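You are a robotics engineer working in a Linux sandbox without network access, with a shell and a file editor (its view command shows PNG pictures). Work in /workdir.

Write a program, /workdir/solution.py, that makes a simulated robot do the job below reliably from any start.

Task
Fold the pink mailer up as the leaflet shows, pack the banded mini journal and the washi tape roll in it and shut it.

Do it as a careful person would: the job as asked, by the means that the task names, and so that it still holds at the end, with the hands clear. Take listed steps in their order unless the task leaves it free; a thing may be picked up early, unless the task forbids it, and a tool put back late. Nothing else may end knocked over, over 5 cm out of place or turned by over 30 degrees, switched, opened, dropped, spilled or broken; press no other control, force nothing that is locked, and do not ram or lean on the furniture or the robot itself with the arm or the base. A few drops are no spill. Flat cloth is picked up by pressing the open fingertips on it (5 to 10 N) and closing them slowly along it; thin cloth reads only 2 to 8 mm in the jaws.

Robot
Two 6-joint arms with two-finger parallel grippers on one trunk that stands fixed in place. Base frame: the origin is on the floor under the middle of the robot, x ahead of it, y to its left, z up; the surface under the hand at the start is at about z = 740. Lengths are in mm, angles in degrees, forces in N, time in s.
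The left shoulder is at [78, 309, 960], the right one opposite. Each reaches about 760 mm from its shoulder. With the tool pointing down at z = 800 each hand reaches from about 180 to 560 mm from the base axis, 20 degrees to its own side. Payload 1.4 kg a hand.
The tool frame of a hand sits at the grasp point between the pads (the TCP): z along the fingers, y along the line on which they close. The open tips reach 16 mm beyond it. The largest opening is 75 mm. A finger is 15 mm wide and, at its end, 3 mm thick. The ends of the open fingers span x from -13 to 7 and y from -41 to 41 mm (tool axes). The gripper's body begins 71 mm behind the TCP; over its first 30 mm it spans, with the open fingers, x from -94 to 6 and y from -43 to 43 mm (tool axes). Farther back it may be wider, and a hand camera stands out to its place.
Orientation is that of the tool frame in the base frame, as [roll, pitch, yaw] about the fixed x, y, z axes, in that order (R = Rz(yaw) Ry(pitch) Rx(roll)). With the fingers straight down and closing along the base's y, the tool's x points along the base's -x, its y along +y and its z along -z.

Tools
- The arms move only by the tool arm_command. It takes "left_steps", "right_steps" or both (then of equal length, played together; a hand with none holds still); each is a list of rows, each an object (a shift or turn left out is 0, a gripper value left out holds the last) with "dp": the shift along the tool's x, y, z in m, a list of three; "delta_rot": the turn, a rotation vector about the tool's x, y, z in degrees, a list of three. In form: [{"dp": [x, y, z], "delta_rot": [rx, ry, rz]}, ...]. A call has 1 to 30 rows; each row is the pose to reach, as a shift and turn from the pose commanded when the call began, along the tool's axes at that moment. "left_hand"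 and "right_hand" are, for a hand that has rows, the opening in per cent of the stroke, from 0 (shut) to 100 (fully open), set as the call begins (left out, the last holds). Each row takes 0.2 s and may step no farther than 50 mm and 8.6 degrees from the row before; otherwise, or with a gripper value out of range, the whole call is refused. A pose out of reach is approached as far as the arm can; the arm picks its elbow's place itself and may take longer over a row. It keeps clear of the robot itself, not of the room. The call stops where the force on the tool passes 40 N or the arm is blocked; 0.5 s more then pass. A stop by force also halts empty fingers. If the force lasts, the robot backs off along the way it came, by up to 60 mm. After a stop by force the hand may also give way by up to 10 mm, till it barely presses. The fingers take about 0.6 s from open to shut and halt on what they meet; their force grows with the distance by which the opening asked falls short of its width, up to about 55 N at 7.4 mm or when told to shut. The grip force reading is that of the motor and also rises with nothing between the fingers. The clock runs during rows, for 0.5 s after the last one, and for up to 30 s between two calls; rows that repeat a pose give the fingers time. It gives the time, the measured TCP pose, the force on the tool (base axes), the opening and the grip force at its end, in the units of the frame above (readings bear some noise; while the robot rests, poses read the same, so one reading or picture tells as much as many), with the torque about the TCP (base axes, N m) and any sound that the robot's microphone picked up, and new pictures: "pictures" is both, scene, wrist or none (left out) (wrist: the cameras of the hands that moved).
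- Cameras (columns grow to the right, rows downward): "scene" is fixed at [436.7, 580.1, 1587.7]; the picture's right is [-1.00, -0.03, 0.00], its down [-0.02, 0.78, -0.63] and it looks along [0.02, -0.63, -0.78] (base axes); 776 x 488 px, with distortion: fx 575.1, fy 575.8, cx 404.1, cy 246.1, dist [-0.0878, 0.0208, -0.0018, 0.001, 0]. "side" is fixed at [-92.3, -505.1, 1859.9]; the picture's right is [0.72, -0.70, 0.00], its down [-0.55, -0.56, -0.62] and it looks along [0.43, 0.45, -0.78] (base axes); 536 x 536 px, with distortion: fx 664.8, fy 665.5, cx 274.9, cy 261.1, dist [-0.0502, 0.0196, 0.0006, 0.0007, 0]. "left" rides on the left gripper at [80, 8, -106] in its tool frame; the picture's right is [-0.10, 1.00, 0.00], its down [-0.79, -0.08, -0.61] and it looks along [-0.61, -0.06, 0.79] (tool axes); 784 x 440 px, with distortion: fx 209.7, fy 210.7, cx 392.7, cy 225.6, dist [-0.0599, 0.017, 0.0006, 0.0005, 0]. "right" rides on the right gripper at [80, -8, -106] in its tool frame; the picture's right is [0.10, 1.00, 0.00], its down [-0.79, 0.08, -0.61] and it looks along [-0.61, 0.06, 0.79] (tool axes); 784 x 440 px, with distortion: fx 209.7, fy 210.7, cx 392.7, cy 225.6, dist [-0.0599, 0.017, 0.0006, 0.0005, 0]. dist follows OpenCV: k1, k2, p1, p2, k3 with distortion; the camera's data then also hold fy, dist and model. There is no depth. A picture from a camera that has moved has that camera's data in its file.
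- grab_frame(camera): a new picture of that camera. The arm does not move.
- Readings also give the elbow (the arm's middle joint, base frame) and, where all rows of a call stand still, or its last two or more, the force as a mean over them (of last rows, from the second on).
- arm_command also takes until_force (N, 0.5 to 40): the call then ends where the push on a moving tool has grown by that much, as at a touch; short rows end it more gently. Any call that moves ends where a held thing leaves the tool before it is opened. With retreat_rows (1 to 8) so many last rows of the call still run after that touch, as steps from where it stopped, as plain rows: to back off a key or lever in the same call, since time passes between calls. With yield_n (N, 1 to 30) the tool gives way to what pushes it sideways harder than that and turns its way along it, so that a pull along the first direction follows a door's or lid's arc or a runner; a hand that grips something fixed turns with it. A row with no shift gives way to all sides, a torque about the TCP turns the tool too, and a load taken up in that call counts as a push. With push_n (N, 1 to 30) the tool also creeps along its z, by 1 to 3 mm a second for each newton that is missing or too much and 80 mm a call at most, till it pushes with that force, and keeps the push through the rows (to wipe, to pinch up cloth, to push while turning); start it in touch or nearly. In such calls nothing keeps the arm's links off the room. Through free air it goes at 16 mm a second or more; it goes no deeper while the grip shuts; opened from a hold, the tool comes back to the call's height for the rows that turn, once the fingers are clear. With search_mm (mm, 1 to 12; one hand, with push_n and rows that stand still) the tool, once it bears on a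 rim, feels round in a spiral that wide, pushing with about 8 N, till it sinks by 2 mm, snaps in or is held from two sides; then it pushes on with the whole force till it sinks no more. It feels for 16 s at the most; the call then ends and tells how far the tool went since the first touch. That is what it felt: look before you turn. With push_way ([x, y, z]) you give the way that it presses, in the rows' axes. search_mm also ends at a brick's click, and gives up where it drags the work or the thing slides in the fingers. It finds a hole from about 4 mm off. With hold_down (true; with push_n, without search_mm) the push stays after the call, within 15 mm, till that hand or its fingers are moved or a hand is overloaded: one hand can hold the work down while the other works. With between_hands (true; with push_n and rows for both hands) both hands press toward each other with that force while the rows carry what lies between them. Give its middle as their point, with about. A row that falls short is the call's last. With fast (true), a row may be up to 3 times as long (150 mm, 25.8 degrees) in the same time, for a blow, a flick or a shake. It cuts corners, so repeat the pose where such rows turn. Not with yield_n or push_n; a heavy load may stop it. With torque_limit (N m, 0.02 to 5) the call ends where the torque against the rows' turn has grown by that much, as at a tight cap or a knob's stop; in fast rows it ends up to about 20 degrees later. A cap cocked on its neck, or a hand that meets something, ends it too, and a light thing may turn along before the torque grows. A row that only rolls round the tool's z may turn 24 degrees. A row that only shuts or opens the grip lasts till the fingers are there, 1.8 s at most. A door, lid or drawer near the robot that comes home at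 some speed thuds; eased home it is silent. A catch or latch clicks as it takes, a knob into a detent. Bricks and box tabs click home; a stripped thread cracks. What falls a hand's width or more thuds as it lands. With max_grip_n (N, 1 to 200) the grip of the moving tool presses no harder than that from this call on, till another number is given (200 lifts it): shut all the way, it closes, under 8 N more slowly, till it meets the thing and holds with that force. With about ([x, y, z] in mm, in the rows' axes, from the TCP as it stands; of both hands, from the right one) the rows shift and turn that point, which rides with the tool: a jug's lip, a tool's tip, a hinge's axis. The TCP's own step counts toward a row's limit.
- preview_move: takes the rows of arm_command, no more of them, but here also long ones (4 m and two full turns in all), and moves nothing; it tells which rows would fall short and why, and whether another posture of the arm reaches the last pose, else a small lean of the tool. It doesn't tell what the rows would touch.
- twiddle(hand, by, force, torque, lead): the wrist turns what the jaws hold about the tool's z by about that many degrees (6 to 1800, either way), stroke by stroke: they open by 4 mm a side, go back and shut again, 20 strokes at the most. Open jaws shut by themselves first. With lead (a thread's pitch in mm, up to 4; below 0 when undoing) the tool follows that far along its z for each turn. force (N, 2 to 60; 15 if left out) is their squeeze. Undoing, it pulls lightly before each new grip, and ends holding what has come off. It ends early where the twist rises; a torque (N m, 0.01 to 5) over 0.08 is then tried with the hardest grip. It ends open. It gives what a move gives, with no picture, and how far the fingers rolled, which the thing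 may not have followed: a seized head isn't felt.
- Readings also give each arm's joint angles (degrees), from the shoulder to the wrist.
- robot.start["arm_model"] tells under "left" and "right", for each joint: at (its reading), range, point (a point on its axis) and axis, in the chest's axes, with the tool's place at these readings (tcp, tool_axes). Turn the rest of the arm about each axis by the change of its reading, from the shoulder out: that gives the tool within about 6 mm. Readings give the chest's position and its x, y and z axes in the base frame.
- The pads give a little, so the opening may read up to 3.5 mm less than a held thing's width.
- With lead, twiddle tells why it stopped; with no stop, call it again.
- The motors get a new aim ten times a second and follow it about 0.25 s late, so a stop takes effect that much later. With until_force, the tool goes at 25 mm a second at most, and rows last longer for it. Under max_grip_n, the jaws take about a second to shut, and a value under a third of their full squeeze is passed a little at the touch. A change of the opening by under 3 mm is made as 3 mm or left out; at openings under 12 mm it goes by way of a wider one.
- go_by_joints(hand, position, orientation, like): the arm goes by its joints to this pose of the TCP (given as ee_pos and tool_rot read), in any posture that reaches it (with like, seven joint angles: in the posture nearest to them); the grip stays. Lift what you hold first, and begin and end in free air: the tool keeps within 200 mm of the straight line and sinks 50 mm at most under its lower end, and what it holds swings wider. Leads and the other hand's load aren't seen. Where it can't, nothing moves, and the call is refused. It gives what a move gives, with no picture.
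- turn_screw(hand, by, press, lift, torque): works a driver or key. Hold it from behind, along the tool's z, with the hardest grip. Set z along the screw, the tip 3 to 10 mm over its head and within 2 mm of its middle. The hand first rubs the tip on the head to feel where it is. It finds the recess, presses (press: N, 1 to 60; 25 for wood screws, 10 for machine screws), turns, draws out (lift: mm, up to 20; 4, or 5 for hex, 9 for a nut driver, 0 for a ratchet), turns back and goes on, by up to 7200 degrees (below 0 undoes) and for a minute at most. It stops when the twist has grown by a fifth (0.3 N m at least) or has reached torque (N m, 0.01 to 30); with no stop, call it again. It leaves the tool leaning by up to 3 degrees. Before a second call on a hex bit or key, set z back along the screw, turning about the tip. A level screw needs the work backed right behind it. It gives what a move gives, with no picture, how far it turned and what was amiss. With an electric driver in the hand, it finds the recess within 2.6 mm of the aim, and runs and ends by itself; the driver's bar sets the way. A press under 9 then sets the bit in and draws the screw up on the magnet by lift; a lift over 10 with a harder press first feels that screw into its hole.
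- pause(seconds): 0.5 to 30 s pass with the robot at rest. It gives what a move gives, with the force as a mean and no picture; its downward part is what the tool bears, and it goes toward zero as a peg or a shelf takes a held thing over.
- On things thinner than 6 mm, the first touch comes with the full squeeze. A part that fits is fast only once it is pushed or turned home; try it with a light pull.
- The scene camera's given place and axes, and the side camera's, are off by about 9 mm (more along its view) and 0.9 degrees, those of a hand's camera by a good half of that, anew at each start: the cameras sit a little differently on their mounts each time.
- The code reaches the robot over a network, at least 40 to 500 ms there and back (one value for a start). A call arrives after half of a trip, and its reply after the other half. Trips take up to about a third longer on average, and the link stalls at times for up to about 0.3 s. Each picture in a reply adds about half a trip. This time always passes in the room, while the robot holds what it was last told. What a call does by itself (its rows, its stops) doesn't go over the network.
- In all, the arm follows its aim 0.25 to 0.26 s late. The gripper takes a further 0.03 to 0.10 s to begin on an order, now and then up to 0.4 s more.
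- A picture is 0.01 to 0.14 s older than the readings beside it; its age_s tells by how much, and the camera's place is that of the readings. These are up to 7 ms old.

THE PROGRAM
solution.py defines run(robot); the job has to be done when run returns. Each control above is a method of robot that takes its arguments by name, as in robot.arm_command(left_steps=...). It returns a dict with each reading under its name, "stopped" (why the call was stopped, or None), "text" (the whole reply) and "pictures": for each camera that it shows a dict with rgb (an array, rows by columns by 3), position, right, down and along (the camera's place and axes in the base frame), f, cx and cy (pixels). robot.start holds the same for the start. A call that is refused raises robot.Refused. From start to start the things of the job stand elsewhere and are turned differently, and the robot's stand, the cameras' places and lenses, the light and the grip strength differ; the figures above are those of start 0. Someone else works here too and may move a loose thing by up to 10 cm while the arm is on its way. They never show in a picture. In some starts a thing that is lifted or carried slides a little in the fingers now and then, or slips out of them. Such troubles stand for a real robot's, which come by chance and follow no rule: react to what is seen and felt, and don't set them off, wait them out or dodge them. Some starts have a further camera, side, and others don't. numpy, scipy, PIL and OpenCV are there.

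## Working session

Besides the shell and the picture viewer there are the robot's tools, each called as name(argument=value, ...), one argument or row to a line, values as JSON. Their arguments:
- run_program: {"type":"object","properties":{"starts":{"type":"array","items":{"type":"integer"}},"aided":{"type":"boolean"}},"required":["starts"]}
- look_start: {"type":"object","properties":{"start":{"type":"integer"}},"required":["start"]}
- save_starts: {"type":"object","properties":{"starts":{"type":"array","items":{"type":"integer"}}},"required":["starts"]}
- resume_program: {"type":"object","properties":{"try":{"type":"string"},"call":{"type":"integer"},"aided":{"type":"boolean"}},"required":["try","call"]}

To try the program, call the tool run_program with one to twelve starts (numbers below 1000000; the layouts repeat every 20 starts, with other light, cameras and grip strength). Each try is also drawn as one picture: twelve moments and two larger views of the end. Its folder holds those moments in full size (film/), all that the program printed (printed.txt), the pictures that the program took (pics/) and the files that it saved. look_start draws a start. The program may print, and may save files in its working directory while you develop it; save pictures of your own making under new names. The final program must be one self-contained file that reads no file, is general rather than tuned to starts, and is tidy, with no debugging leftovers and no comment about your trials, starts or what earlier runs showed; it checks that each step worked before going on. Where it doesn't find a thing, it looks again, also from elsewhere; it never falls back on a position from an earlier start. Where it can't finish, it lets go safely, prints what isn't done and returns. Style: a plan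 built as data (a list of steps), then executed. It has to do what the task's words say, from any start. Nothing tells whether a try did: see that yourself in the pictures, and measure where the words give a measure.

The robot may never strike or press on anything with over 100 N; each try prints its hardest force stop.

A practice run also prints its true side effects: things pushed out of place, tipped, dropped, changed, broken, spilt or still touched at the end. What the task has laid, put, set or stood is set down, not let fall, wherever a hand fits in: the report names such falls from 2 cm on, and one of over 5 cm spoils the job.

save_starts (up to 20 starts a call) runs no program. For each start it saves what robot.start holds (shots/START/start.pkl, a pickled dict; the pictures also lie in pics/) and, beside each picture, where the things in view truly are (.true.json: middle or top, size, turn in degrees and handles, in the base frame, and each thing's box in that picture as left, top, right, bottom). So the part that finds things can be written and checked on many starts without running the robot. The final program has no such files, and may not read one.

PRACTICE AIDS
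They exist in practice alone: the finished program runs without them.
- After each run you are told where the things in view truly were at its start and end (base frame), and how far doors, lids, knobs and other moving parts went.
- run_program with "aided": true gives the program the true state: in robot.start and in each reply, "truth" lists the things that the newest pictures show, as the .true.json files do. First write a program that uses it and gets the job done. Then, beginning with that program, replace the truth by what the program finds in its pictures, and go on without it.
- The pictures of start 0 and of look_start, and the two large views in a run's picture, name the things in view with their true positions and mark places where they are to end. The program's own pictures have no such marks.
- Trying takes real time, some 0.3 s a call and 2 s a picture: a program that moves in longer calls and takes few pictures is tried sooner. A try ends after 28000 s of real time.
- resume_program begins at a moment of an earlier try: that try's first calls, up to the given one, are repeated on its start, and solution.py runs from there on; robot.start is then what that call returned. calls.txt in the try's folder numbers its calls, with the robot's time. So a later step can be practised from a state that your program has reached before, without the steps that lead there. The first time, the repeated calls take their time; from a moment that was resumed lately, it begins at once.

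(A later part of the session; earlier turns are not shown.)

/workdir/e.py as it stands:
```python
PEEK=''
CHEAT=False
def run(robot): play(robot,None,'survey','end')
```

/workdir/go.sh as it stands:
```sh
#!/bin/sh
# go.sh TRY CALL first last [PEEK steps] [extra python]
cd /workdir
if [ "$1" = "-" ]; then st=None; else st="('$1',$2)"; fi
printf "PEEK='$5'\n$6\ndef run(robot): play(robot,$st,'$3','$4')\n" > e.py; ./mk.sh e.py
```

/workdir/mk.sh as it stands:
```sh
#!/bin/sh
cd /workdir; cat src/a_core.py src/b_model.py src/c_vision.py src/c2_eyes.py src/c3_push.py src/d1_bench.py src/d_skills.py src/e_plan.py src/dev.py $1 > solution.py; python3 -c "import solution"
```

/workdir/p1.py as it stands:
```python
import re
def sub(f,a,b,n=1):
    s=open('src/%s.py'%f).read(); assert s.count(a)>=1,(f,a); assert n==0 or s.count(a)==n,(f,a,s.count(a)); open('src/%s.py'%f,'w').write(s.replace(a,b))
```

resume_program(
  try="150_start23",
  call=446,
  aided=true,
)

```text
start 23: the program ran to its end; ended at 731 s after 46 calls; force stops 0; side effects: mailer is still touched; mailer front is still touched; picture: runs/157_start23/film.png
truly, at the start (base frame, mm): pink mailer middle [379.0, -17.0, 741.0], turned -102.0 degrees; banded mini journal middle [346.0, -327.0, 752.0], turned 100.0 degrees; pink mailer inside top [383.0, -18.0, 743.0], turned -102.0 degrees; washi tape roll middle [440.0, -317.0, 752.0], turned -84.0 degrees; pink mailer front wall middle [301.0, -1.0, 741.0], turned to 0.0 degrees (shut 90.0, open 0.0); pink mailer left front ear middle [324.0, 104.0, 741.0], turned to -0.0 degrees (shut 90.0, open 0.0); pink mailer right front ear middle [280.0, -106.0, 741.0], turned to -0.0 degrees (shut 90.0, open 0.0); pink mailer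 left outer wall middle [403.0, 98.0, 741.0], turned to -0.0 degrees (shut 90.0, open 0.0); pink mailer right outer wall middle [355.0, -132.0, 741.0], turned to -0.0 degrees (shut 90.0, open 0.0); pink mailer left wall top middle [410.0, 130.0, 741.0], turned to -0.0 degrees (shut 90.0, open 0.0); pink mailer back wall middle [458.0, -34.0, 741.0], turned to -0.0 degrees (shut 90.0, open 0.0); pink mailer right wall top middle [348.0, -164.0, 741.0], turned to -0.0 degrees (shut 90.0, open 0.0); pink mailer left inner wall middle [417.0, 160.0, 741.0], turned to -0.0 degrees (shut 90.0, open 0.0); pink mailer left back ear middle [479.0, 72.0, 741.0], turned to 0.0 degrees (shut 90.0, open 0.0); order board middle [386.0, -323.0, 742.0], turned 96.0 degrees; pink mailer right inner wall middle [342.0, -195.0, 741.0], turned to -0.0 degrees (shut 90.0, open 0.0)
truly, at the end (base frame, mm): pink mailer middle [399.0, 97.0, 741.0], turned -89.0 degrees; banded mini journal middle [346.0, -327.0, 752.0], turned 100.0 degrees; pink mailer inside top [403.0, 97.0, 743.0], turned -89.0 degrees; washi tape roll middle [440.0, -317.0, 752.0], turned -84.0 degrees; pink mailer left wall top middle [398.0, 182.0, 800.0], turned to 83.5 degrees (shut 90.0, open 0.0); pink mailer front wall middle [347.0, 96.0, 770.0], turned to 88.0 degrees (shut 90.0, open 0.0); pink mailer right front ear middle [370.0, 11.0, 770.0], turned to 89.4 degrees (shut 90.0, open 0.0); pink mailer right outer wall middle [400.0, 8.0, 771.0], turned to 89.5 degrees (shut 90.0, open 0.0); pink mailer right wall top middle [400.0, 12.0, 799.0], turned to 94.1 degrees (shut 90.0, open 0.0); pink mailer back wall middle [451.0, 97.0, 771.0], turned to 89.3 degrees (shut 90.0, open 0.0); pink mailer left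 lid wing middle [452.0, 196.0, 850.0], turned to -0.2 degrees (shut 90.0, open 0.0); pink mailer left inner wall middle [399.0, 178.0, 772.0], turned to 95.8 degrees (shut 90.0, open 0.0); pink mailer left front ear middle [369.0, 182.0, 770.0], turned to 89.4 degrees (shut 90.0, open 0.0); pink mailer left outer wall middle [398.0, 185.0, 771.0], turned to 89.5 degrees (shut 90.0, open 0.0); pink mailer lid middle [453.0, 97.0, 849.0], turned to -1.2 degrees (shut 90.0, open 0.0); pink mailer right lid wing middle [455.0, -1.0, 850.0], turned to -1.1 degrees (shut 90.0, open 0.0)
truly, parts that move: pink mailer front wall turns from 90 (shut) to 0 (open) degrees: 0 at the start, 0 to 88.1 on the way, 88 at the end; pink mailer left front ear turns from 90 (shut) to 0 (open) degrees: -0 at the start, -0 to 90 on the way, 89.4 at the end; pink mailer right front ear turns from 90 (shut) to 0 (open) degrees: -0 at the start, -0 to 89.4 on the way, 89.4 at the end; pink mailer left outer wall turns from 90 (shut) to 0 (open) degrees: -0 at the start, -0 to 90.4 on the way, 89.5 at the end; pink mailer right outer wall turns from 90 (shut) to 0 (open) degrees: -0 at the start, -0 to 89.5 on the way, 89.5 at the end; pink mailer left wall top turns from 90 (shut) to 0 (open) degrees: -0 at the start, -0 to 99.2 on the way, 83.5 at the end; pink mailer back wall turns from 90 (shut) to 0 (open) degrees: -0 at the start, -0 to 89.3 on the way, 89.3 at the end; pink mailer right wall top turns from 90 (shut) to 0 (open) degrees: -0 at the start, -0 to 94.3 on the way, 94.1 at the end
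done [] 0 cheats 2 clicks 51s
```

```bash
cd /workdir && grep -v 'agreed' runs/157_start23/log.txt | cut -c1-170 | head -40
```

```text
  451 look 5 rbe off [ 1 -2 -2  0  0  0]  
  456 up lid=-2(1) lfe=90(87) lo=90(49) lt=65(45) li=12(9) off [ 1 -2 -2  0  0  0] | err [ 1.4 -1.1  0.9] F [-0.7  0.3 -1. ] w 57.5
  461 over lid=-2(1) lo=89(49) lt=98(45) li=54(9) off [ 1 -2 -2  0  0  0] | err [0.6 1.8 1.7] F [-0.2 -0.6  2.6] w 27.2
463 STOP stopped in row 5 (left hand): the held thing left the tool; the comman
  468 w22 lt=80(76) li=86(103) off [ 0 -2 -2  0  0 -1] | err [ 3.1  3.8 -0. ] F [ 1.5  1.  -0.1] w 21.8
  pinch 5 8.5 37.1
  pinch 8.5 10.2 4.9
  472 shut lo=90 lt=69 li=109 off [ 0 -2 -2  0  0 -1] | err [ 0.2  1.5 -1.1] F [ 0.7  0.8 -0.5] w 10.2
473 !! heard: click
  474 slid lo=90 lt=81 li=99 off [ 0 -2 -2  0  0 -1] | err [-0.7 -5.8 -4.5] F [1.7 1.3 9.5] w 8.8
  477 open lt=81(76) li=98(103) off [ 0 -2 -2  0  0 -1] | err [-0.4 -1.4 -2.3] F [ 0.7  0.6 -1. ] w 25.8
  482 look 3 front lt=81(93) li=98(86) off [ 1 -1 -2  1  0  0]  
  486 pressed front=88 back=89 lo=90 lt=83 li=96 off [ 1 -1 -2  1  0  0] | err [ 1.2 -0.9 -1.8] F [ 0.1 -0.  15.9] w 3.4
  492 look 3 rt lt=84(93) li=96(86) off [ 1 -1 -2  0  0  0]  
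MARK 492 roll2 t=731 [402  97 -89   0   0   0] front=88 back=89 lfe=90 lbe=90 lw=2 lo=90 lt=93 li=86 rfe=90 rbe=90 ro=90 rt=93 ri=86
```

```bash
cd /workdir && python3 - <<'E'
from p1 import sub
sub('a_core',"        self.force = np.array(reply[self.hand + '_contact_force'])\n","        self.force = np.array(reply[self.hand + '_contact_force'])  #dev\n")
E
./go.sh - 0 survey end "" "CHEAT=False"
```

```text
(no output)
```

run_program(
  starts=[200,201,203,204,205,206,84,80,86,94,77,79],
  aided=true,
)

```text
start 200: the program ran to its end; ended at 1311 s after 718 calls; force stops 0; side effects: none; picture: runs/158_start200/film.png
truly, at the start (base frame, mm): pink mailer middle [390.0, 70.0, 741.0], turned -108.0 degrees; banded mini journal middle [508.0, -229.0, 752.0], turned -5.0 degrees; pink mailer inside top [394.0, 69.0, 743.0], turned -108.0 degrees; washi tape roll middle [495.0, -323.0, 752.0], turned 171.0 degrees; pink mailer front wall middle [314.0, 95.0, 741.0], turned to 0.0 degrees (shut 90.0, open 0.0); pink mailer left front ear middle [349.0, 197.0, 741.0], turned to -0.0 degrees (shut 90.0, open 0.0); pink mailer right front ear middle [281.0, -7.0, 741.0], turned to -0.0 degrees (shut 90.0, open 0.0); pink mailer left outer wall middle [427.0, 181.0, 741.0], turned to -0.0 degrees (shut 90.0, open 0.0); pink mailer right outer wall middle [353.0, -42.0, 741.0], turned to -0.0 degrees (shut 90.0, open 0.0); pink mailer back wall middle [467.0, 45.0, 741.0], turned to -0.0 degrees (shut 90.0, open 0.0); pink mailer left wall top middle [437.0, 212.0, 741.0], turned to -0.0 degrees (shut 90.0, open 0.0); pink mailer right wall top middle [343.0, -72.0, 741.0], turned to -0.0 degrees (shut 90.0, open 0.0); pink mailer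 left back ear middle [499.0, 147.0, 741.0], turned to 0.0 degrees (shut 90.0, open 0.0); pink mailer left inner wall middle [447.0, 242.0, 741.0], turned to -0.0 degrees (shut 90.0, open 0.0); pink mailer right back ear middle [431.0, -57.0, 741.0], turned to 0.0 degrees (shut 90.0, open 0.0); pink mailer right inner wall middle [333.0, -102.0, 741.0], turned to -0.0 degrees (shut 90.0, open 0.0)
truly, at the end (base frame, mm): pink mailer middle [403.0, 90.0, 741.0], turned -90.0 degrees; pink mailer lid middle [404.0, 90.0, 797.0], turned to 91.5 degrees (shut 90.0, open 0.0); pink mailer right wall top middle [403.0, 5.0, 799.0], turned to 93.1 degrees (shut 90.0, open 0.0); pink mailer front wall middle [351.0, 90.0, 770.0], turned to 89.3 degrees (shut 90.0, open 0.0); pink mailer tuck flap middle [354.0, 90.0, 769.0], turned to 88.1 degrees (shut 90.0, open 0.0); pink mailer right lid wing middle [404.0, 13.0, 776.0], turned to 90.8 degrees (shut 90.0, open 0.0); pink mailer right front ear middle [373.0, 5.0, 769.0], turned to 89.4 degrees (shut 90.0, open 0.0); pink mailer right inner wall middle [403.0, 8.0, 771.0], turned to 86.2 degrees (shut 90.0, open 0.0); pink mailer right outer wall middle [403.0, 1.0, 771.0], turned to 89.5 degrees (shut 90.0, open 0.0); pink mailer back wall middle [454.0, 89.0, 771.0], turned to 91.2 degrees (shut 90.0, open 0.0); pink mailer left wall top middle [404.0, 175.0, 799.0], turned to 94.2 degrees (shut 90.0, open 0.0); pink mailer left lid wing middle [405.0, 167.0, 776.0], turned to 88.9 degrees (shut 90.0, open 0.0); pink mailer left inner wall middle [404.0, 171.0, 771.0], turned to 85.1 degrees (shut 90.0, open 0.0); pink mailer left outer wall middle [404.0, 178.0, 771.0], turned to 89.5 degrees (shut 90.0, open 0.0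); order board middle [503.0, -269.0, 742.0], turned -8.0 degrees; mailer leaflet middle [802.0, 107.0, 873.0], turned -103.0 degrees
truly, parts that move: pink mailer front wall turns from 90 (shut) to 0 (open) degrees: 0 at the start, 0 to 142.8 on the way, 89.3 at the end; pink mailer left front ear turns from 90 (shut) to 0 (open) degrees: -0 at the start, -18.5 to 143.4 on the way, 89.4 at the end; pink mailer right front ear turns from 90 (shut) to 0 (open) degrees: -0 at the start, -16.1 to 136.4 on the way, 89.4 at the end; pink mailer left outer wall turns from 90 (shut) to 0 (open) degrees: -0 at the start, -4.8 to 90.4 on the way, 89.5 at the end; pink mailer right outer wall turns from 90 (shut) to 0 (open) degrees: -0 at the start, -0.2 to 90.4 on the way, 89.5 at the end; pink mailer back wall turns from 90 (shut) to 0 (open) degrees: -0 at the start, -0.7 to 91.3 on the way, 91.2 at the end; pink mailer left wall top turns from 90 (shut) to 0 (open) degrees: -0 at the start, -0 to 99 on the way, 94.2 at the end; pink mailer right wall top turns from 90 (shut) to 0 (open) degrees: -0 at the start, -0 to 94.8 on the way, 93.1 at the end
done [] 0 cheats 2 clicks 1112s

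start 201: the program ran to its end; ended at 1185 s after 737 calls; force stops 0; side effects: none; picture: runs/158_start201/film.png
truly, at the start (base frame, mm): pink mailer middle [373.0, 236.0, 741.0], turned -127.0 degrees; banded mini journal middle [391.0, -109.0, 752.0], turned 63.0 degrees; pink mailer inside top [377.0, 234.0, 743.0], turned -127.0 degrees; washi tape roll middle [473.0, -158.0, 752.0], turned -121.0 degrees; pink mailer front wall middle [309.0, 285.0, 741.0], turned to 0.0 degrees (shut 90.0, open 0.0); pink mailer back wall middle [438.0, 188.0, 741.0], turned to -0.0 degrees (shut 90.0, open 0.0); pink mailer right outer wall middle [303.0, 143.0, 741.0], turned to -0.0 degrees (shut 90.0, open 0.0); pink mailer right front ear middle [246.0, 198.0, 741.0], turned to -0.0 degrees (shut 90.0, open 0.0); pink mailer left outer wall middle [444.0, 330.0, 741.0], turned to -0.0 degrees (shut 90.0, open 0.0); pink mailer left front ear middle [375.0, 370.0, 741.0], turned to -0.0 degrees (shut 90.0, open 0.0); pink mailer right back ear middle [372.0, 103.0, 741.0], turned to 0.0 degrees (shut 90.0, open 0.0); pink mailer right wall top middle [283.0, 117.0, 741.0], turned to -0.0 degrees (shut 90.0, open 0.0); pink mailer left back ear middle [501.0, 275.0, 741.0], turned to 0.0 degrees (shut 90.0, open 0.0); pink mailer left wall top middle [463.0, 356.0, 741.0], turned to -0.0 degrees (shut 90.0, open 0.0); pink mailer right inner wall middle [264.0, 91.0, 741.0], turned to 0.0 degrees (shut 90.0, open 0.0); pink mailer lid middle [501.0, 141.0, 741.0], turned to -0.0 degrees (shut 90.0, open 0.0)
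truly, at the end (base frame, mm): pink mailer lid middle [401.0, 92.0, 797.0], turned to 91.5 degrees (shut 90.0, open 0.0); pink mailer right wall top middle [401.0, 7.0, 800.0], turned to 87.9 degrees (shut 90.0, open 0.0); pink mailer front wall middle [349.0, 92.0, 770.0], turned to 89.3 degrees (shut 90.0, open 0.0); pink mailer tuck flap middle [352.0, 92.0, 769.0], turned to 88.0 degrees (shut 90.0, open 0.0); pink mailer right lid wing middle [402.0, 16.0, 776.0], turned to 91.8 degrees (shut 90.0, open 0.0); pink mailer right front ear middle [371.0, 7.0, 769.0], turned to 89.4 degrees (shut 90.0, open 0.0); pink mailer right inner wall middle [401.0, 10.0, 772.0], turned to 91.4 degrees (shut 90.0, open 0.0); pink mailer right outer wall middle [401.0, 3.0, 771.0], turned to 89.5 degrees (shut 90.0, open 0.0); pink mailer back wall middle [452.0, 92.0, 771.0], turned to 91.2 degrees (shut 90.0, open 0.0); pink mailer left wall top middle [401.0, 177.0, 799.0], turned to 94.0 degrees (shut 90.0, open 0.0); pink mailer left lid wing middle [402.0, 169.0, 776.0], turned to 88.9 degrees (shut 90.0, open 0.0); pink mailer left inner wall middle [401.0, 173.0, 771.0], turned to 85.3 degrees (shut 90.0, open 0.0); pink mailer left outer wall middle [401.0, 180.0, 771.0], turned to 89.5 degrees (shut 90.0, open 0.0); order board middle [425.0, -128.0, 742.0], turned 59.0 degrees; mailer leaflet middle [764.0, 236.0, 873.0], turned -80.0 degrees
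truly, parts that move: pink mailer front wall turns from 90 (shut) to 0 (open) degrees: 0 at the start, -0.1 to 142.9 on the way, 89.3 at the end; pink mailer back wall turns from 90 (shut) to 0 (open) degrees: -0 at the start, -0.8 to 91.3 on the way, 91.2 at the end; pink mailer right outer wall turns from 90 (shut) to 0 (open) degrees: -0 at the start, -0 to 90.5 on the way, 89.5 at the end; pink mailer right front ear turns from 90 (shut) to 0 (open) degrees: -0 at the start, -16.1 to 136.9 on the way, 89.4 at the end; pink mailer left outer wall turns from 90 (shut) to 0 (open) degrees: -0 at the start, -3.8 to 90.4 on the way, 89.5 at the end; pink mailer left front ear turns from 90 (shut) to 0 (open) degrees: -0 at the start, -18.7 to 143.4 on the way, 89.4 at the end; pink mailer right back ear turns from 90 (shut) to 0 (open) degrees: 0 at the start, -18.3 to 144.9 on the way, 89.4 at the end; pink mailer right wall top turns from 90 (shut) to 0 (open) degrees: -0 at the start, -0 to 93.9 on the way, 87.9 at the end
done [] 0 cheats 2 clicks 1073s

start 203: the program ran to its end; ended at 1086 s after 724 calls; force stops 0; side effects: none; picture: runs/158_start203/film.png
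truly, at the start (base frame, mm): pink mailer middle [379.0, -17.0, 741.0], turned -102.0 degrees; banded mini journal middle [346.0, -327.0, 752.0], turned 100.0 degrees; pink mailer inside top [383.0, -18.0, 743.0], turned -102.0 degrees; washi tape roll middle [440.0, -317.0, 752.0], turned -84.0 degrees; pink mailer left inner wall middle [417.0, 160.0, 741.0], turned to -0.0 degrees (shut 90.0, open 0.0); order board middle [386.0, -323.0, 742.0], turned 96.0 degrees; pink mailer left wall top middle [410.0, 130.0, 741.0], turned to -0.0 degrees (shut 90.0, open 0.0); pink mailer left front ear middle [324.0, 104.0, 741.0], turned to -0.0 degrees (shut 90.0, open 0.0); pink mailer left outer wall middle [403.0, 98.0, 741.0], turned to -0.0 degrees (shut 90.0, open 0.0); pink mailer right inner wall middle [342.0, -195.0, 741.0], turned to -0.0 degrees (shut 90.0, open 0.0); pink mailer left back ear middle [479.0, 72.0, 741.0], turned to 0.0 degrees (shut 90.0, open 0.0)
truly, at the end (base frame, mm): pink mailer lid middle [401.0, 97.0, 797.0], turned to 91.4 degrees (shut 90.0, open 0.0); pink mailer right wall top middle [402.0, 12.0, 799.0], turned to 92.5 degrees (shut 90.0, open 0.0); pink mailer front wall middle [349.0, 96.0, 770.0], turned to 89.3 degrees (shut 90.0, open 0.0); pink mailer tuck flap middle [352.0, 96.0, 770.0], turned to 88.2 degrees (shut 90.0, open 0.0); pink mailer right lid wing middle [403.0, 20.0, 776.0], turned to 90.9 degrees (shut 90.0, open 0.0); pink mailer right front ear middle [372.0, 11.0, 769.0], turned to 89.4 degrees (shut 90.0, open 0.0); pink mailer right inner wall middle [402.0, 15.0, 771.0], turned to 86.8 degrees (shut 90.0, open 0.0); pink mailer right outer wall middle [402.0, 8.0, 771.0], turned to 89.5 degrees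 (shut 90.0, open 0.0); pink mailer back wall middle [452.0, 97.0, 771.0], turned to 91.2 degrees (shut 90.0, open 0.0); pink mailer left wall top middle [400.0, 182.0, 799.0], turned to 94.1 degrees (shut 90.0, open 0.0); pink mailer left lid wing middle [401.0, 174.0, 776.0], turned to 89.1 degrees (shut 90.0, open 0.0); pink mailer left inner wall middle [400.0, 178.0, 771.0], turned to 85.2 degrees (shut 90.0, open 0.0); pink mailer left outer wall middle [400.0, 185.0, 771.0], turned to 89.5 degrees (shut 90.0, open 0.0); order board middle [386.0, -323.0, 742.0], turned 96.0 degrees; mailer leaflet middle [786.0, 46.0, 873.0], turned -96.0 degrees
truly, parts that move: pink mailer left inner wall turns from 90 (shut) to 0 (open) degrees: -0 at the start, -0 to 110.9 on the way, 85.2 at the end; pink mailer left wall top turns from 90 (shut) to 0 (open) degrees: -0 at the start, -0 to 97.4 on the way, 94.1 at the end; pink mailer left front ear turns from 90 (shut) to 0 (open) degrees: -0 at the start, -18.3 to 144.5 on the way, 89.4 at the end; pink mailer left outer wall turns from 90 (shut) to 0 (open) degrees: -0 at the start, -2.4 to 90.4 on the way, 89.5 at the end; pink mailer right inner wall turns from 90 (shut) to 0 (open) degrees: -0 at the start, -0 to 111.6 on the way, 86.8 at the end; pink mailer left back ear turns from 90 (shut) to 0 (open) degrees: 0 at the start, -20 to 145.1 on the way, 90 at the end; pink mailer front wall turns from 90 (shut) to 0 (open) degrees: 0 at the start, 0 to 142.7 on the way, 89.3 at the end; pink mailer left lid wing turns from 90 (shut) to 0 (open) degrees: 0 at the start, -0.5 to 149.2 on the way, 89.1 at the end
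done [] 0 cheats 2 clicks 986s

start 204: the program ran to its end; ended at 1163 s after 758 calls; force stops 0; side effects: none; picture: runs/158_start204/film.png
truly, at the start (base frame, mm): pink mailer middle [291.0, 91.0, 741.0], turned -105.0 degrees; banded mini journal middle [354.0, -211.0, 752.0], turned 8.0 degrees; pink mailer inside top [295.0, 90.0, 743.0], turned -105.0 degrees; washi tape roll middle [361.0, -305.0, 752.0], turned -176.0 degrees; pink mailer back wall middle [369.0, 71.0, 741.0], turned to -0.0 degrees (shut 90.0, open 0.0); pink mailer left outer wall middle [321.0, 205.0, 741.0], turned to -0.0 degrees (shut 90.0, open 0.0); pink mailer left back ear middle [395.0, 175.0, 741.0], turned to 0.0 degrees (shut 90.0, open 0.0); pink mailer front wall middle [214.0, 112.0, 741.0], turned to 0.0 degrees (shut 90.0, open 0.0); order board middle [357.0, -251.0, 742.0], turned 4.0 degrees; pink mailer left wall top middle [329.0, 236.0, 741.0], turned to -0.0 degrees (shut 90.0, open 0.0); pink mailer left front ear middle [242.0, 215.0, 741.0], turned to -0.0 degrees (shut 90.0, open 0.0); pink mailer lid middle [445.0, 51.0, 741.0], turned to -0.0 degrees (shut 90.0, open 0.0); pink mailer right outer wall middle [261.0, -22.0, 741.0], turned to -0.0 degrees (shut 90.0, open 0.0); pink mailer right back ear middle [340.0, -33.0, 741.0], turned to 0.0 degrees (shut 90.0, open 0.0); pink mailer left inner wall middle [337.0, 267.0, 741.0], turned to -0.0 degrees (shut 90.0, open 0.0); pink mailer left lid wing middle [471.0, 146.0, 741.0], turned to 0.0 degrees (shut 90.0, open 0.0)
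truly, at the end (base frame, mm): pink mailer lid middle [401.0, 97.0, 797.0], turned to 91.3 degrees (shut 90.0, open 0.0); pink mailer right wall top middle [401.0, 12.0, 799.0], turned to 91.4 degrees (shut 90.0, open 0.0); pink mailer front wall middle [348.0, 97.0, 770.0], turned to 89.3 degrees (shut 90.0, open 0.0); pink mailer tuck flap middle [351.0, 97.0, 770.0], turned to 88.3 degrees (shut 90.0, open 0.0); pink mailer right lid wing middle [402.0, 21.0, 776.0], turned to 92.1 degrees (shut 90.0, open 0.0); pink mailer right front ear middle [372.0, 12.0, 769.0], turned to 89.4 degrees (shut 90.0, open 0.0); pink mailer right inner wall middle [401.0, 16.0, 771.0], turned to 87.9 degrees (shut 90.0, open 0.0); pink mailer right outer wall middle [401.0, 8.0, 771.0], turned to 89.5 degrees (shut 90.0, open 0.0); pink mailer back wall middle [451.0, 98.0, 771.0], turned to 91.2 degrees (shut 90.0, open 0.0); pink mailer left wall top middle [399.0, 182.0, 799.0], turned to 91.0 degrees (shut 90.0, open 0.0); pink mailer left lid wing middle [401.0, 174.0, 776.0], turned to 89.0 degrees (shut 90.0, open 0.0); pink mailer left inner wall middle [399.0, 178.0, 771.0], turned to 88.3 degrees (shut 90.0, open 0.0); pink mailer left outer wall middle [399.0, 186.0, 771.0], turned to 89.5 degrees (shut 90.0, open 0.0); order board middle [357.0, -251.0, 742.0], turned 4.0 degrees; mailer leaflet middle [717.0, 126.0, 873.0], turned -92.0 degrees
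truly, parts that move: pink mailer back wall turns from 90 (shut) to 0 (open) degrees: -0 at the start, -0.3 to 91.3 on the way, 91.2 at the end; pink mailer left outer wall turns from 90 (shut) to 0 (open) degrees: -0 at the start, -4.4 to 90.4 on the way, 89.5 at the end; pink mailer left back ear turns from 90 (shut) to 0 (open) degrees: 0 at the start, -20.5 to 144.5 on the way, 89.5 at the end; pink mailer front wall turns from 90 (shut) to 0 (open) degrees: 0 at the start, 0 to 143.1 on the way, 89.3 at the end; pink mailer left wall top turns from 90 (shut) to 0 (open) degrees: -0 at the start, -0.1 to 99.3 on the way, 91 at the end; pink mailer left front ear turns from 90 (shut) to 0 (open) degrees: -0 at the start, -19.2 to 142.3 on the way, 89.4 at the end; pink mailer lid turns from 90 (shut) to 0 (open) degrees: -0 at the start, -12.8 to 91.5 on the way, 91.3 at the end; pink mailer right outer wall turns from 90 (shut) to 0 (open) degrees: -0 at the start, -0 to 90.4 on the way, 89.5 at the end
done ['pack2'] 0 cheats 2 clicks 1062s

start 205: the program ran to its end; ended at 1497 s after 731 calls; force stops 0; side effects: none; picture: runs/158_start205/film.png
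truly, at the start (base frame, mm): pink mailer middle [305.0, 217.0, 741.0], turned -126.0 degrees; banded mini journal middle [369.0, -140.0, 752.0], turned -81.0 degrees; pink mailer inside top [308.0, 215.0, 743.0], turned -126.0 degrees; washi tape roll middle [275.0, -148.0, 752.0], turned 95.0 degrees; pink mailer back wall middle [371.0, 170.0, 741.0], turned to -0.0 degrees (shut 90.0, open 0.0); pink mailer left back ear middle [432.0, 258.0, 741.0], turned to 0.0 degrees (shut 90.0, open 0.0); pink mailer left outer wall middle [374.0, 312.0, 741.0], turned to -0.0 degrees (shut 90.0, open 0.0); pink mailer left wall top middle [393.0, 339.0, 741.0], turned to -0.0 degrees (shut 90.0, open 0.0); pink mailer lid middle [434.0, 124.0, 741.0], turned to -0.0 degrees (shut 90.0, open 0.0); pink mailer left lid wing middle [492.0, 203.0, 741.0], turned to 0.0 degrees (shut 90.0, open 0.0); pink mailer front wall middle [240.0, 264.0, 741.0], turned to 0.0 degrees (shut 90.0, open 0.0); pink mailer left front ear middle [304.0, 351.0, 741.0], turned to -0.0 degrees (shut 90.0, open 0.0); pink mailer left inner wall middle [411.0, 364.0, 741.0], turned to -0.0 degrees (shut 90.0, open 0.0); pink mailer right back ear middle [306.0, 84.0, 741.0], turned to 0.0 degrees (shut 90.0, open 0.0); pink mailer right outer wall middle [236.0, 122.0, 741.0], turned to -0.0 degrees (shut 90.0, open 0.0); pink mailer right lid wing middle [377.0, 44.0, 741.0], turned to 0.0 degrees (shut 90.0, open 0.0)
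truly, at the end (base frame, mm): pink mailer middle [397.0, 92.0, 741.0], turned -90.0 degrees; pink mailer lid middle [397.0, 92.0, 797.0], turned to 91.5 degrees (shut 90.0, open 0.0); pink mailer right wall top middle [397.0, 7.0, 799.0], turned to 92.1 degrees (shut 90.0, open 0.0); pink mailer front wall middle [345.0, 92.0, 770.0], turned to 89.3 degrees (shut 90.0, open 0.0); pink mailer tuck flap middle [348.0, 92.0, 769.0], turned to 88.1 degrees (shut 90.0, open 0.0); pink mailer right lid wing middle [398.0, 15.0, 776.0], turned to 90.6 degrees (shut 90.0, open 0.0); pink mailer right front ear middle [368.0, 7.0, 769.0], turned to 89.4 degrees (shut 90.0, open 0.0); pink mailer right inner wall middle [397.0, 10.0, 771.0], turned to 87.2 degrees (shut 90.0, open 0.0); pink mailer right outer wall middle [397.0, 3.0, 771.0], turned to 89.5 degrees (shut 90.0, open 0.0); pink mailer back wall middle [448.0, 92.0, 771.0], turned to 91.2 degrees (shut 90.0, open 0.0); pink mailer left wall top middle [396.0, 177.0, 799.0], turned to 94.0 degrees (shut 90.0, open 0.0); pink mailer left lid wing middle [397.0, 169.0, 776.0], turned to 89.0 degrees (shut 90.0, open 0.0); pink mailer left inner wall middle [396.0, 173.0, 771.0], turned to 85.3 degrees (shut 90.0, open 0.0); pink mailer left outer wall middle [396.0, 180.0, 771.0], turned to 89.5 degrees (shut 90.0, open 0.0); order board middle [330.0, -143.0, 742.0], turned -85.0 degrees; mailer leaflet middle [681.0, 200.0, 873.0], turned -94.0 degrees
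truly, parts that move: pink mailer back wall turns from 90 (shut) to 0 (open) degrees: -0 at the start, -0.4 to 91.3 on the way, 91.2 at the end; pink mailer left back ear turns from 90 (shut) to 0 (open) degrees: 0 at the start, -20.1 to 143.2 on the way, 89.9 at the end; pink mailer left outer wall turns from 90 (shut) to 0 (open) degrees: -0 at the start, -4.5 to 90.4 on the way, 89.5 at the end; pink mailer left wall top turns from 90 (shut) to 0 (open) degrees: -0 at the start, -0 to 99.2 on the way, 94 at the end; pink mailer lid turns from 90 (shut) to 0 (open) degrees: -0 at the start, -11.3 to 91.5 on the way, 91.5 at the end; pink mailer left lid wing turns from 90 (shut) to 0 (open) degrees: 0 at the start, -0.5 to 148.8 on the way, 89 at the end; pink mailer front wall turns from 90 (shut) to 0 (open) degrees: 0 at the start, 0 to 143 on the way, 89.3 at the end; pink mailer left front ear turns from 90 (shut) to 0 (open) degrees: -0 at the start, -18.9 to 142.3 on the way, 89.4 at the end
done [] 0 cheats 2 clicks 1196s

start 206: the program ran to its end; ended at 1181 s after 749 calls; force stops 0; side effects: none; picture: runs/158_start206/film.png
truly, at the start (base frame, mm): pink mailer middle [235.0, 214.0, 741.0], turned -99.0 degrees; banded mini journal middle [289.0, -144.0, 752.0], turned 150.0 degrees; pink mailer inside top [239.0, 214.0, 743.0], turned -99.0 degrees; washi tape roll middle [342.0, -66.0, 752.0], turned -34.0 degrees; pink mailer back wall middle [315.0, 202.0, 741.0], turned to -0.0 degrees (shut 90.0, open 0.0); pink mailer left back ear middle [329.0, 309.0, 741.0], turned to 0.0 degrees (shut 90.0, open 0.0); pink mailer right inner wall middle [208.0, 35.0, 741.0], turned to -0.0 degrees (shut 90.0, open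 0.0); order board middle [311.0, -111.0, 742.0], turned 146.0 degrees; pink mailer lid middle [393.0, 191.0, 741.0], turned to -0.0 degrees (shut 90.0, open 0.0); pink mailer right wall top middle [213.0, 66.0, 741.0], turned to -0.0 degrees (shut 90.0, open 0.0); pink mailer left lid wing middle [408.0, 288.0, 741.0], turned to 0.0 degrees (shut 90.0, open 0.0); pink mailer left outer wall middle [253.0, 331.0, 741.0], turned to -0.0 degrees (shut 90.0, open 0.0); pink mailer right back ear middle [297.0, 96.0, 741.0], turned to 0.0 degrees (shut 90.0, open 0.0); pink mailer right outer wall middle [218.0, 98.0, 741.0], turned to -0.0 degrees (shut 90.0, open 0.0); pink mailer left wall top middle [257.0, 363.0, 741.0], turned to -0.0 degrees (shut 90.0, open 0.0); pink mailer right lid wing middle [378.0, 94.0, 741.0], turned to 0.0 degrees (shut 90.0, open 0.0)
truly, at the end (base frame, mm): pink mailer lid middle [400.0, 90.0, 797.0], turned to 91.5 degrees (shut 90.0, open 0.0); pink mailer right wall top middle [401.0, 5.0, 800.0], turned to 86.9 degrees (shut 90.0, open 0.0); pink mailer front wall middle [348.0, 89.0, 770.0], turned to 89.3 degrees (shut 90.0, open 0.0); pink mailer tuck flap middle [351.0, 89.0, 769.0], turned to 88.1 degrees (shut 90.0, open 0.0); pink mailer right lid wing middle [402.0, 14.0, 776.0], turned to 91.2 degrees (shut 90.0, open 0.0); pink mailer right front ear middle [371.0, 5.0, 769.0], turned to 89.4 degrees (shut 90.0, open 0.0); pink mailer right inner wall middle [401.0, 9.0, 772.0], turned to 92.4 degrees (shut 90.0, open 0.0); pink mailer right outer wall middle [401.0, 2.0, 771.0], turned to 89.5 degrees (shut 90.0, open 0.0); pink mailer back wall middle [450.0, 91.0, 771.0], turned to 91.2 degrees (shut 90.0, open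 0.0); pink mailer left wall top middle [398.0, 175.0, 799.0], turned to 91.9 degrees (shut 90.0, open 0.0); pink mailer left lid wing middle [399.0, 168.0, 776.0], turned to 89.2 degrees (shut 90.0, open 0.0); pink mailer left inner wall middle [398.0, 172.0, 771.0], turned to 87.4 degrees (shut 90.0, open 0.0); pink mailer left outer wall middle [398.0, 179.0, 771.0], turned to 89.5 degrees (shut 90.0, open 0.0); order board middle [311.0, -111.0, 742.0], turned 146.0 degrees; mailer leaflet middle [706.0, 89.0, 873.0], turned -100.0 degrees
truly, parts that move: pink mailer back wall turns from 90 (shut) to 0 (open) degrees: -0 at the start, -0.1 to 91.3 on the way, 91.2 at the end; pink mailer left back ear turns from 90 (shut) to 0 (open) degrees: 0 at the start, -20.5 to 146.5 on the way, 89.5 at the end; pink mailer right inner wall turns from 90 (shut) to 0 (open) degrees: -0 at the start, -0 to 110 on the way, 92.4 at the end; pink mailer lid turns from 90 (shut) to 0 (open) degrees: -0 at the start, -11.3 to 91.5 on the way, 91.5 at the end; pink mailer right wall top turns from 90 (shut) to 0 (open) degrees: -0 at the start, -0 to 92.4 on the way, 86.9 at the end; pink mailer left lid wing turns from 90 (shut) to 0 (open) degrees: 0 at the start, -0.6 to 149.4 on the way, 89.2 at the end; pink mailer left outer wall turns from 90 (shut) to 0 (open) degrees: -0 at the start, -4.2 to 90.4 on the way, 89.5 at the end; pink mailer right back ear turns from 90 (shut) to 0 (open) degrees: 0 at the start, -18.7 to 143 on the way, 89.4 at the end
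done [] 0 cheats 2 clicks 1060s

start 84: the program ran to its end; ended at 1090 s after 739 calls; force stops 0; side effects: none; picture: runs/158_start84/film.png
truly, at the start (base frame, mm): pink mailer middle [291.0, 91.0, 741.0], turned -105.0 degrees; banded mini journal middle [354.0, -211.0, 752.0], turned 8.0 degrees; pink mailer inside top [295.0, 90.0, 743.0], turned -105.0 degrees; washi tape roll middle [361.0, -305.0, 752.0], turned -176.0 degrees; pink mailer back wall middle [369.0, 71.0, 741.0], turned to -0.0 degrees (shut 90.0, open 0.0); order board middle [357.0, -251.0, 742.0], turned 4.0 degrees; pink mailer left outer wall middle [321.0, 205.0, 741.0], turned to -0.0 degrees (shut 90.0, open 0.0); pink mailer left back ear middle [395.0, 175.0, 741.0], turned to 0.0 degrees (shut 90.0, open 0.0); pink mailer front wall middle [214.0, 112.0, 741.0], turned to 0.0 degrees (shut 90.0, open 0.0); pink mailer left wall top middle [329.0, 236.0, 741.0], turned to -0.0 degrees (shut 90.0, open 0.0); pink mailer left front ear middle [242.0, 215.0, 741.0], turned to -0.0 degrees (shut 90.0, open 0.0); pink mailer lid middle [445.0, 51.0, 741.0], turned to -0.0 degrees (shut 90.0, open 0.0); pink mailer right inner wall middle [245.0, -84.0, 741.0], turned to -0.0 degrees (shut 90.0, open 0.0); pink mailer right outer wall middle [261.0, -22.0, 741.0], turned to -0.0 degrees (shut 90.0, open 0.0); pink mailer right back ear middle [340.0, -33.0, 741.0], turned to 0.0 degrees (shut 90.0, open 0.0); pink mailer right lid wing middle [421.0, -44.0, 741.0], turned to 0.0 degrees (shut 90.0, open 0.0)
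truly, at the end (base frame, mm): pink mailer middle [397.0, 95.0, 741.0], turned -89.0 degrees; pink mailer lid middle [397.0, 95.0, 797.0], turned to 91.5 degrees (shut 90.0, open 0.0); pink mailer right wall top middle [398.0, 10.0, 800.0], turned to 88.5 degrees (shut 90.0, open 0.0); pink mailer front wall middle [345.0, 95.0, 770.0], turned to 89.3 degrees (shut 90.0, open 0.0); pink mailer tuck flap middle [348.0, 95.0, 769.0], turned to 88.1 degrees (shut 90.0, open 0.0); pink mailer right lid wing middle [399.0, 18.0, 776.0], turned to 89.3 degrees (shut 90.0, open 0.0); pink mailer right front ear middle [368.0, 10.0, 769.0], turned to 89.4 degrees (shut 90.0, open 0.0); pink mailer right inner wall middle [398.0, 14.0, 772.0], turned to 90.8 degrees (shut 90.0, open 0.0); pink mailer right outer wall middle [398.0, 7.0, 771.0], turned to 89.5 degrees (shut 90.0, open 0.0); pink mailer left wall top middle [396.0, 181.0, 799.0], turned to 94.4 degrees (shut 90.0, open 0.0); pink mailer back wall middle [448.0, 96.0, 771.0], turned to 91.2 degrees (shut 90.0, open 0.0); pink mailer left lid wing middle [397.0, 173.0, 776.0], turned to 88.9 degrees (shut 90.0, open 0.0); pink mailer left inner wall middle [396.0, 177.0, 771.0], turned to 84.9 degrees (shut 90.0, open 0.0); pink mailer left outer wall middle [396.0, 184.0, 771.0], turned to 89.5 degrees (shut 90.0, open 0.0); order board middle [357.0, -251.0, 742.0], turned 4.0 degrees; mailer leaflet middle [717.0, 126.0, 873.0], turned -92.0 degrees
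truly, parts that move: pink mailer back wall turns from 90 (shut) to 0 (open) degrees: -0 at the start, -0.5 to 143.6 on the way, 91.2 at the end; pink mailer left outer wall turns from 90 (shut) to 0 (open) degrees: -0 at the start, -2 to 90.4 on the way, 89.5 at the end; pink mailer left back ear turns from 90 (shut) to 0 (open) degrees: 0 at the start, -20.3 to 142.5 on the way, 89.6 at the end; pink mailer front wall turns from 90 (shut) to 0 (open) degrees: 0 at the start, 0 to 143 on the way, 89.3 at the end; pink mailer left wall top turns from 90 (shut) to 0 (open) degrees: -0 at the start, -0 to 99.1 on the way, 94.4 at the end; pink mailer left front ear turns from 90 (shut) to 0 (open) degrees: -0 at the start, -19 to 143.5 on the way, 89.4 at the end; pink mailer lid turns from 90 (shut) to 0 (open) degrees: -0 at the start, -12.5 to 91.5 on the way, 91.5 at the end; pink mailer right inner wall turns from 90 (shut) to 0 (open) degrees: -0 at the start, -0 to 111.2 on the way, 90.8 at the end
done [] 0 cheats 2 clicks 1024s

start 80: the program ran to its end; ended at 1060 s after 732 calls; force stops 0; side effects: none; picture: runs/158_start80/film.png
truly, at the start (base frame, mm): pink mailer middle [390.0, 70.0, 741.0], turned -108.0 degrees; banded mini journal middle [508.0, -229.0, 752.0], turned -5.0 degrees; pink mailer inside top [394.0, 69.0, 743.0], turned -108.0 degrees; washi tape roll middle [495.0, -323.0, 752.0], turned 171.0 degrees; pink mailer front wall middle [314.0, 95.0, 741.0], turned to 0.0 degrees (shut 90.0, open 0.0); pink mailer right front ear middle [281.0, -7.0, 741.0], turned to -0.0 degrees (shut 90.0, open 0.0); pink mailer left front ear middle [349.0, 197.0, 741.0], turned to -0.0 degrees (shut 90.0, open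 0.0); pink mailer right outer wall middle [353.0, -42.0, 741.0], turned to -0.0 degrees (shut 90.0, open 0.0); pink mailer right wall top middle [343.0, -72.0, 741.0], turned to -0.0 degrees (shut 90.0, open 0.0); pink mailer left outer wall middle [427.0, 181.0, 741.0], turned to -0.0 degrees (shut 90.0, open 0.0); pink mailer right inner wall middle [333.0, -102.0, 741.0], turned to -0.0 degrees (shut 90.0, open 0.0); pink mailer back wall middle [467.0, 45.0, 741.0], turned to -0.0 degrees (shut 90.0, open 0.0); pink mailer right back ear middle [431.0, -57.0, 741.0], turned to 0.0 degrees (shut 90.0, open 0.0); pink mailer left wall top middle [437.0, 212.0, 741.0], turned to -0.0 degrees (shut 90.0, open 0.0); pink mailer left back ear middle [499.0, 147.0, 741.0], turned to 0.0 degrees (shut 90.0, open 0.0); pink mailer left inner wall middle [447.0, 242.0, 741.0], turned to -0.0 degrees (shut 90.0, open 0.0)
truly, at the end (base frame, mm): pink mailer middle [401.0, 95.0, 741.0], turned -90.0 degrees; pink mailer lid middle [402.0, 95.0, 797.0], turned to 91.5 degrees (shut 90.0, open 0.0); pink mailer right wall top middle [401.0, 10.0, 800.0], turned to 86.2 degrees (shut 90.0, open 0.0); pink mailer front wall middle [349.0, 95.0, 770.0], turned to 89.3 degrees (shut 90.0, open 0.0); pink mailer tuck flap middle [352.0, 95.0, 769.0], turned to 88.0 degrees (shut 90.0, open 0.0); pink mailer right lid wing middle [403.0, 19.0, 776.0], turned to 92.0 degrees (shut 90.0, open 0.0); pink mailer right front ear middle [372.0, 10.0, 769.0], turned to 89.4 degrees (shut 90.0, open 0.0); pink mailer right inner wall middle [401.0, 14.0, 772.0], turned to 93.1 degrees (shut 90.0, open 0.0); pink mailer right outer wall middle [401.0, 7.0, 771.0], turned to 89.5 degrees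 (shut 90.0, open 0.0); pink mailer back wall middle [452.0, 95.0, 771.0], turned to 91.2 degrees (shut 90.0, open 0.0); pink mailer left wall top middle [401.0, 181.0, 799.0], turned to 94.1 degrees (shut 90.0, open 0.0); pink mailer left lid wing middle [402.0, 173.0, 776.0], turned to 88.9 degrees (shut 90.0, open 0.0); pink mailer left inner wall middle [401.0, 177.0, 771.0], turned to 85.2 degrees (shut 90.0, open 0.0); pink mailer left outer wall middle [401.0, 184.0, 771.0], turned to 89.5 degrees (shut 90.0, open 0.0); order board middle [503.0, -269.0, 742.0], turned -9.0 degrees; mailer leaflet middle [802.0, 107.0, 873.0], turned -103.0 degrees
truly, parts that move: pink mailer front wall turns from 90 (shut) to 0 (open) degrees: 0 at the start, 0 to 142.9 on the way, 89.3 at the end; pink mailer right front ear turns from 90 (shut) to 0 (open) degrees: -0 at the start, -16.3 to 137.2 on the way, 89.4 at the end; pink mailer left front ear turns from 90 (shut) to 0 (open) degrees: -0 at the start, -18.7 to 144.3 on the way, 89.4 at the end; pink mailer right outer wall turns from 90 (shut) to 0 (open) degrees: -0 at the start, -0 to 90.4 on the way, 89.5 at the end; pink mailer right wall top turns from 90 (shut) to 0 (open) degrees: -0 at the start, -0 to 94.3 on the way, 86.2 at the end; pink mailer left outer wall turns from 90 (shut) to 0 (open) degrees: -0 at the start, -4.9 to 90.4 on the way, 89.5 at the end; pink mailer right inner wall turns from 90 (shut) to 0 (open) degrees: -0 at the start, -0 to 111.2 on the way, 93.1 at the end; pink mailer back wall turns from 90 (shut) to 0 (open) degrees: -0 at the start, -1.1 to 91.3 on the way, 91.2 at the end
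done ['pack2'] 0 cheats 2 clicks 996s

start 86: the program ran to its end; ended at 1319 s after 742 calls; force stops 0; side effects: none; picture: runs/158_start86/film.png
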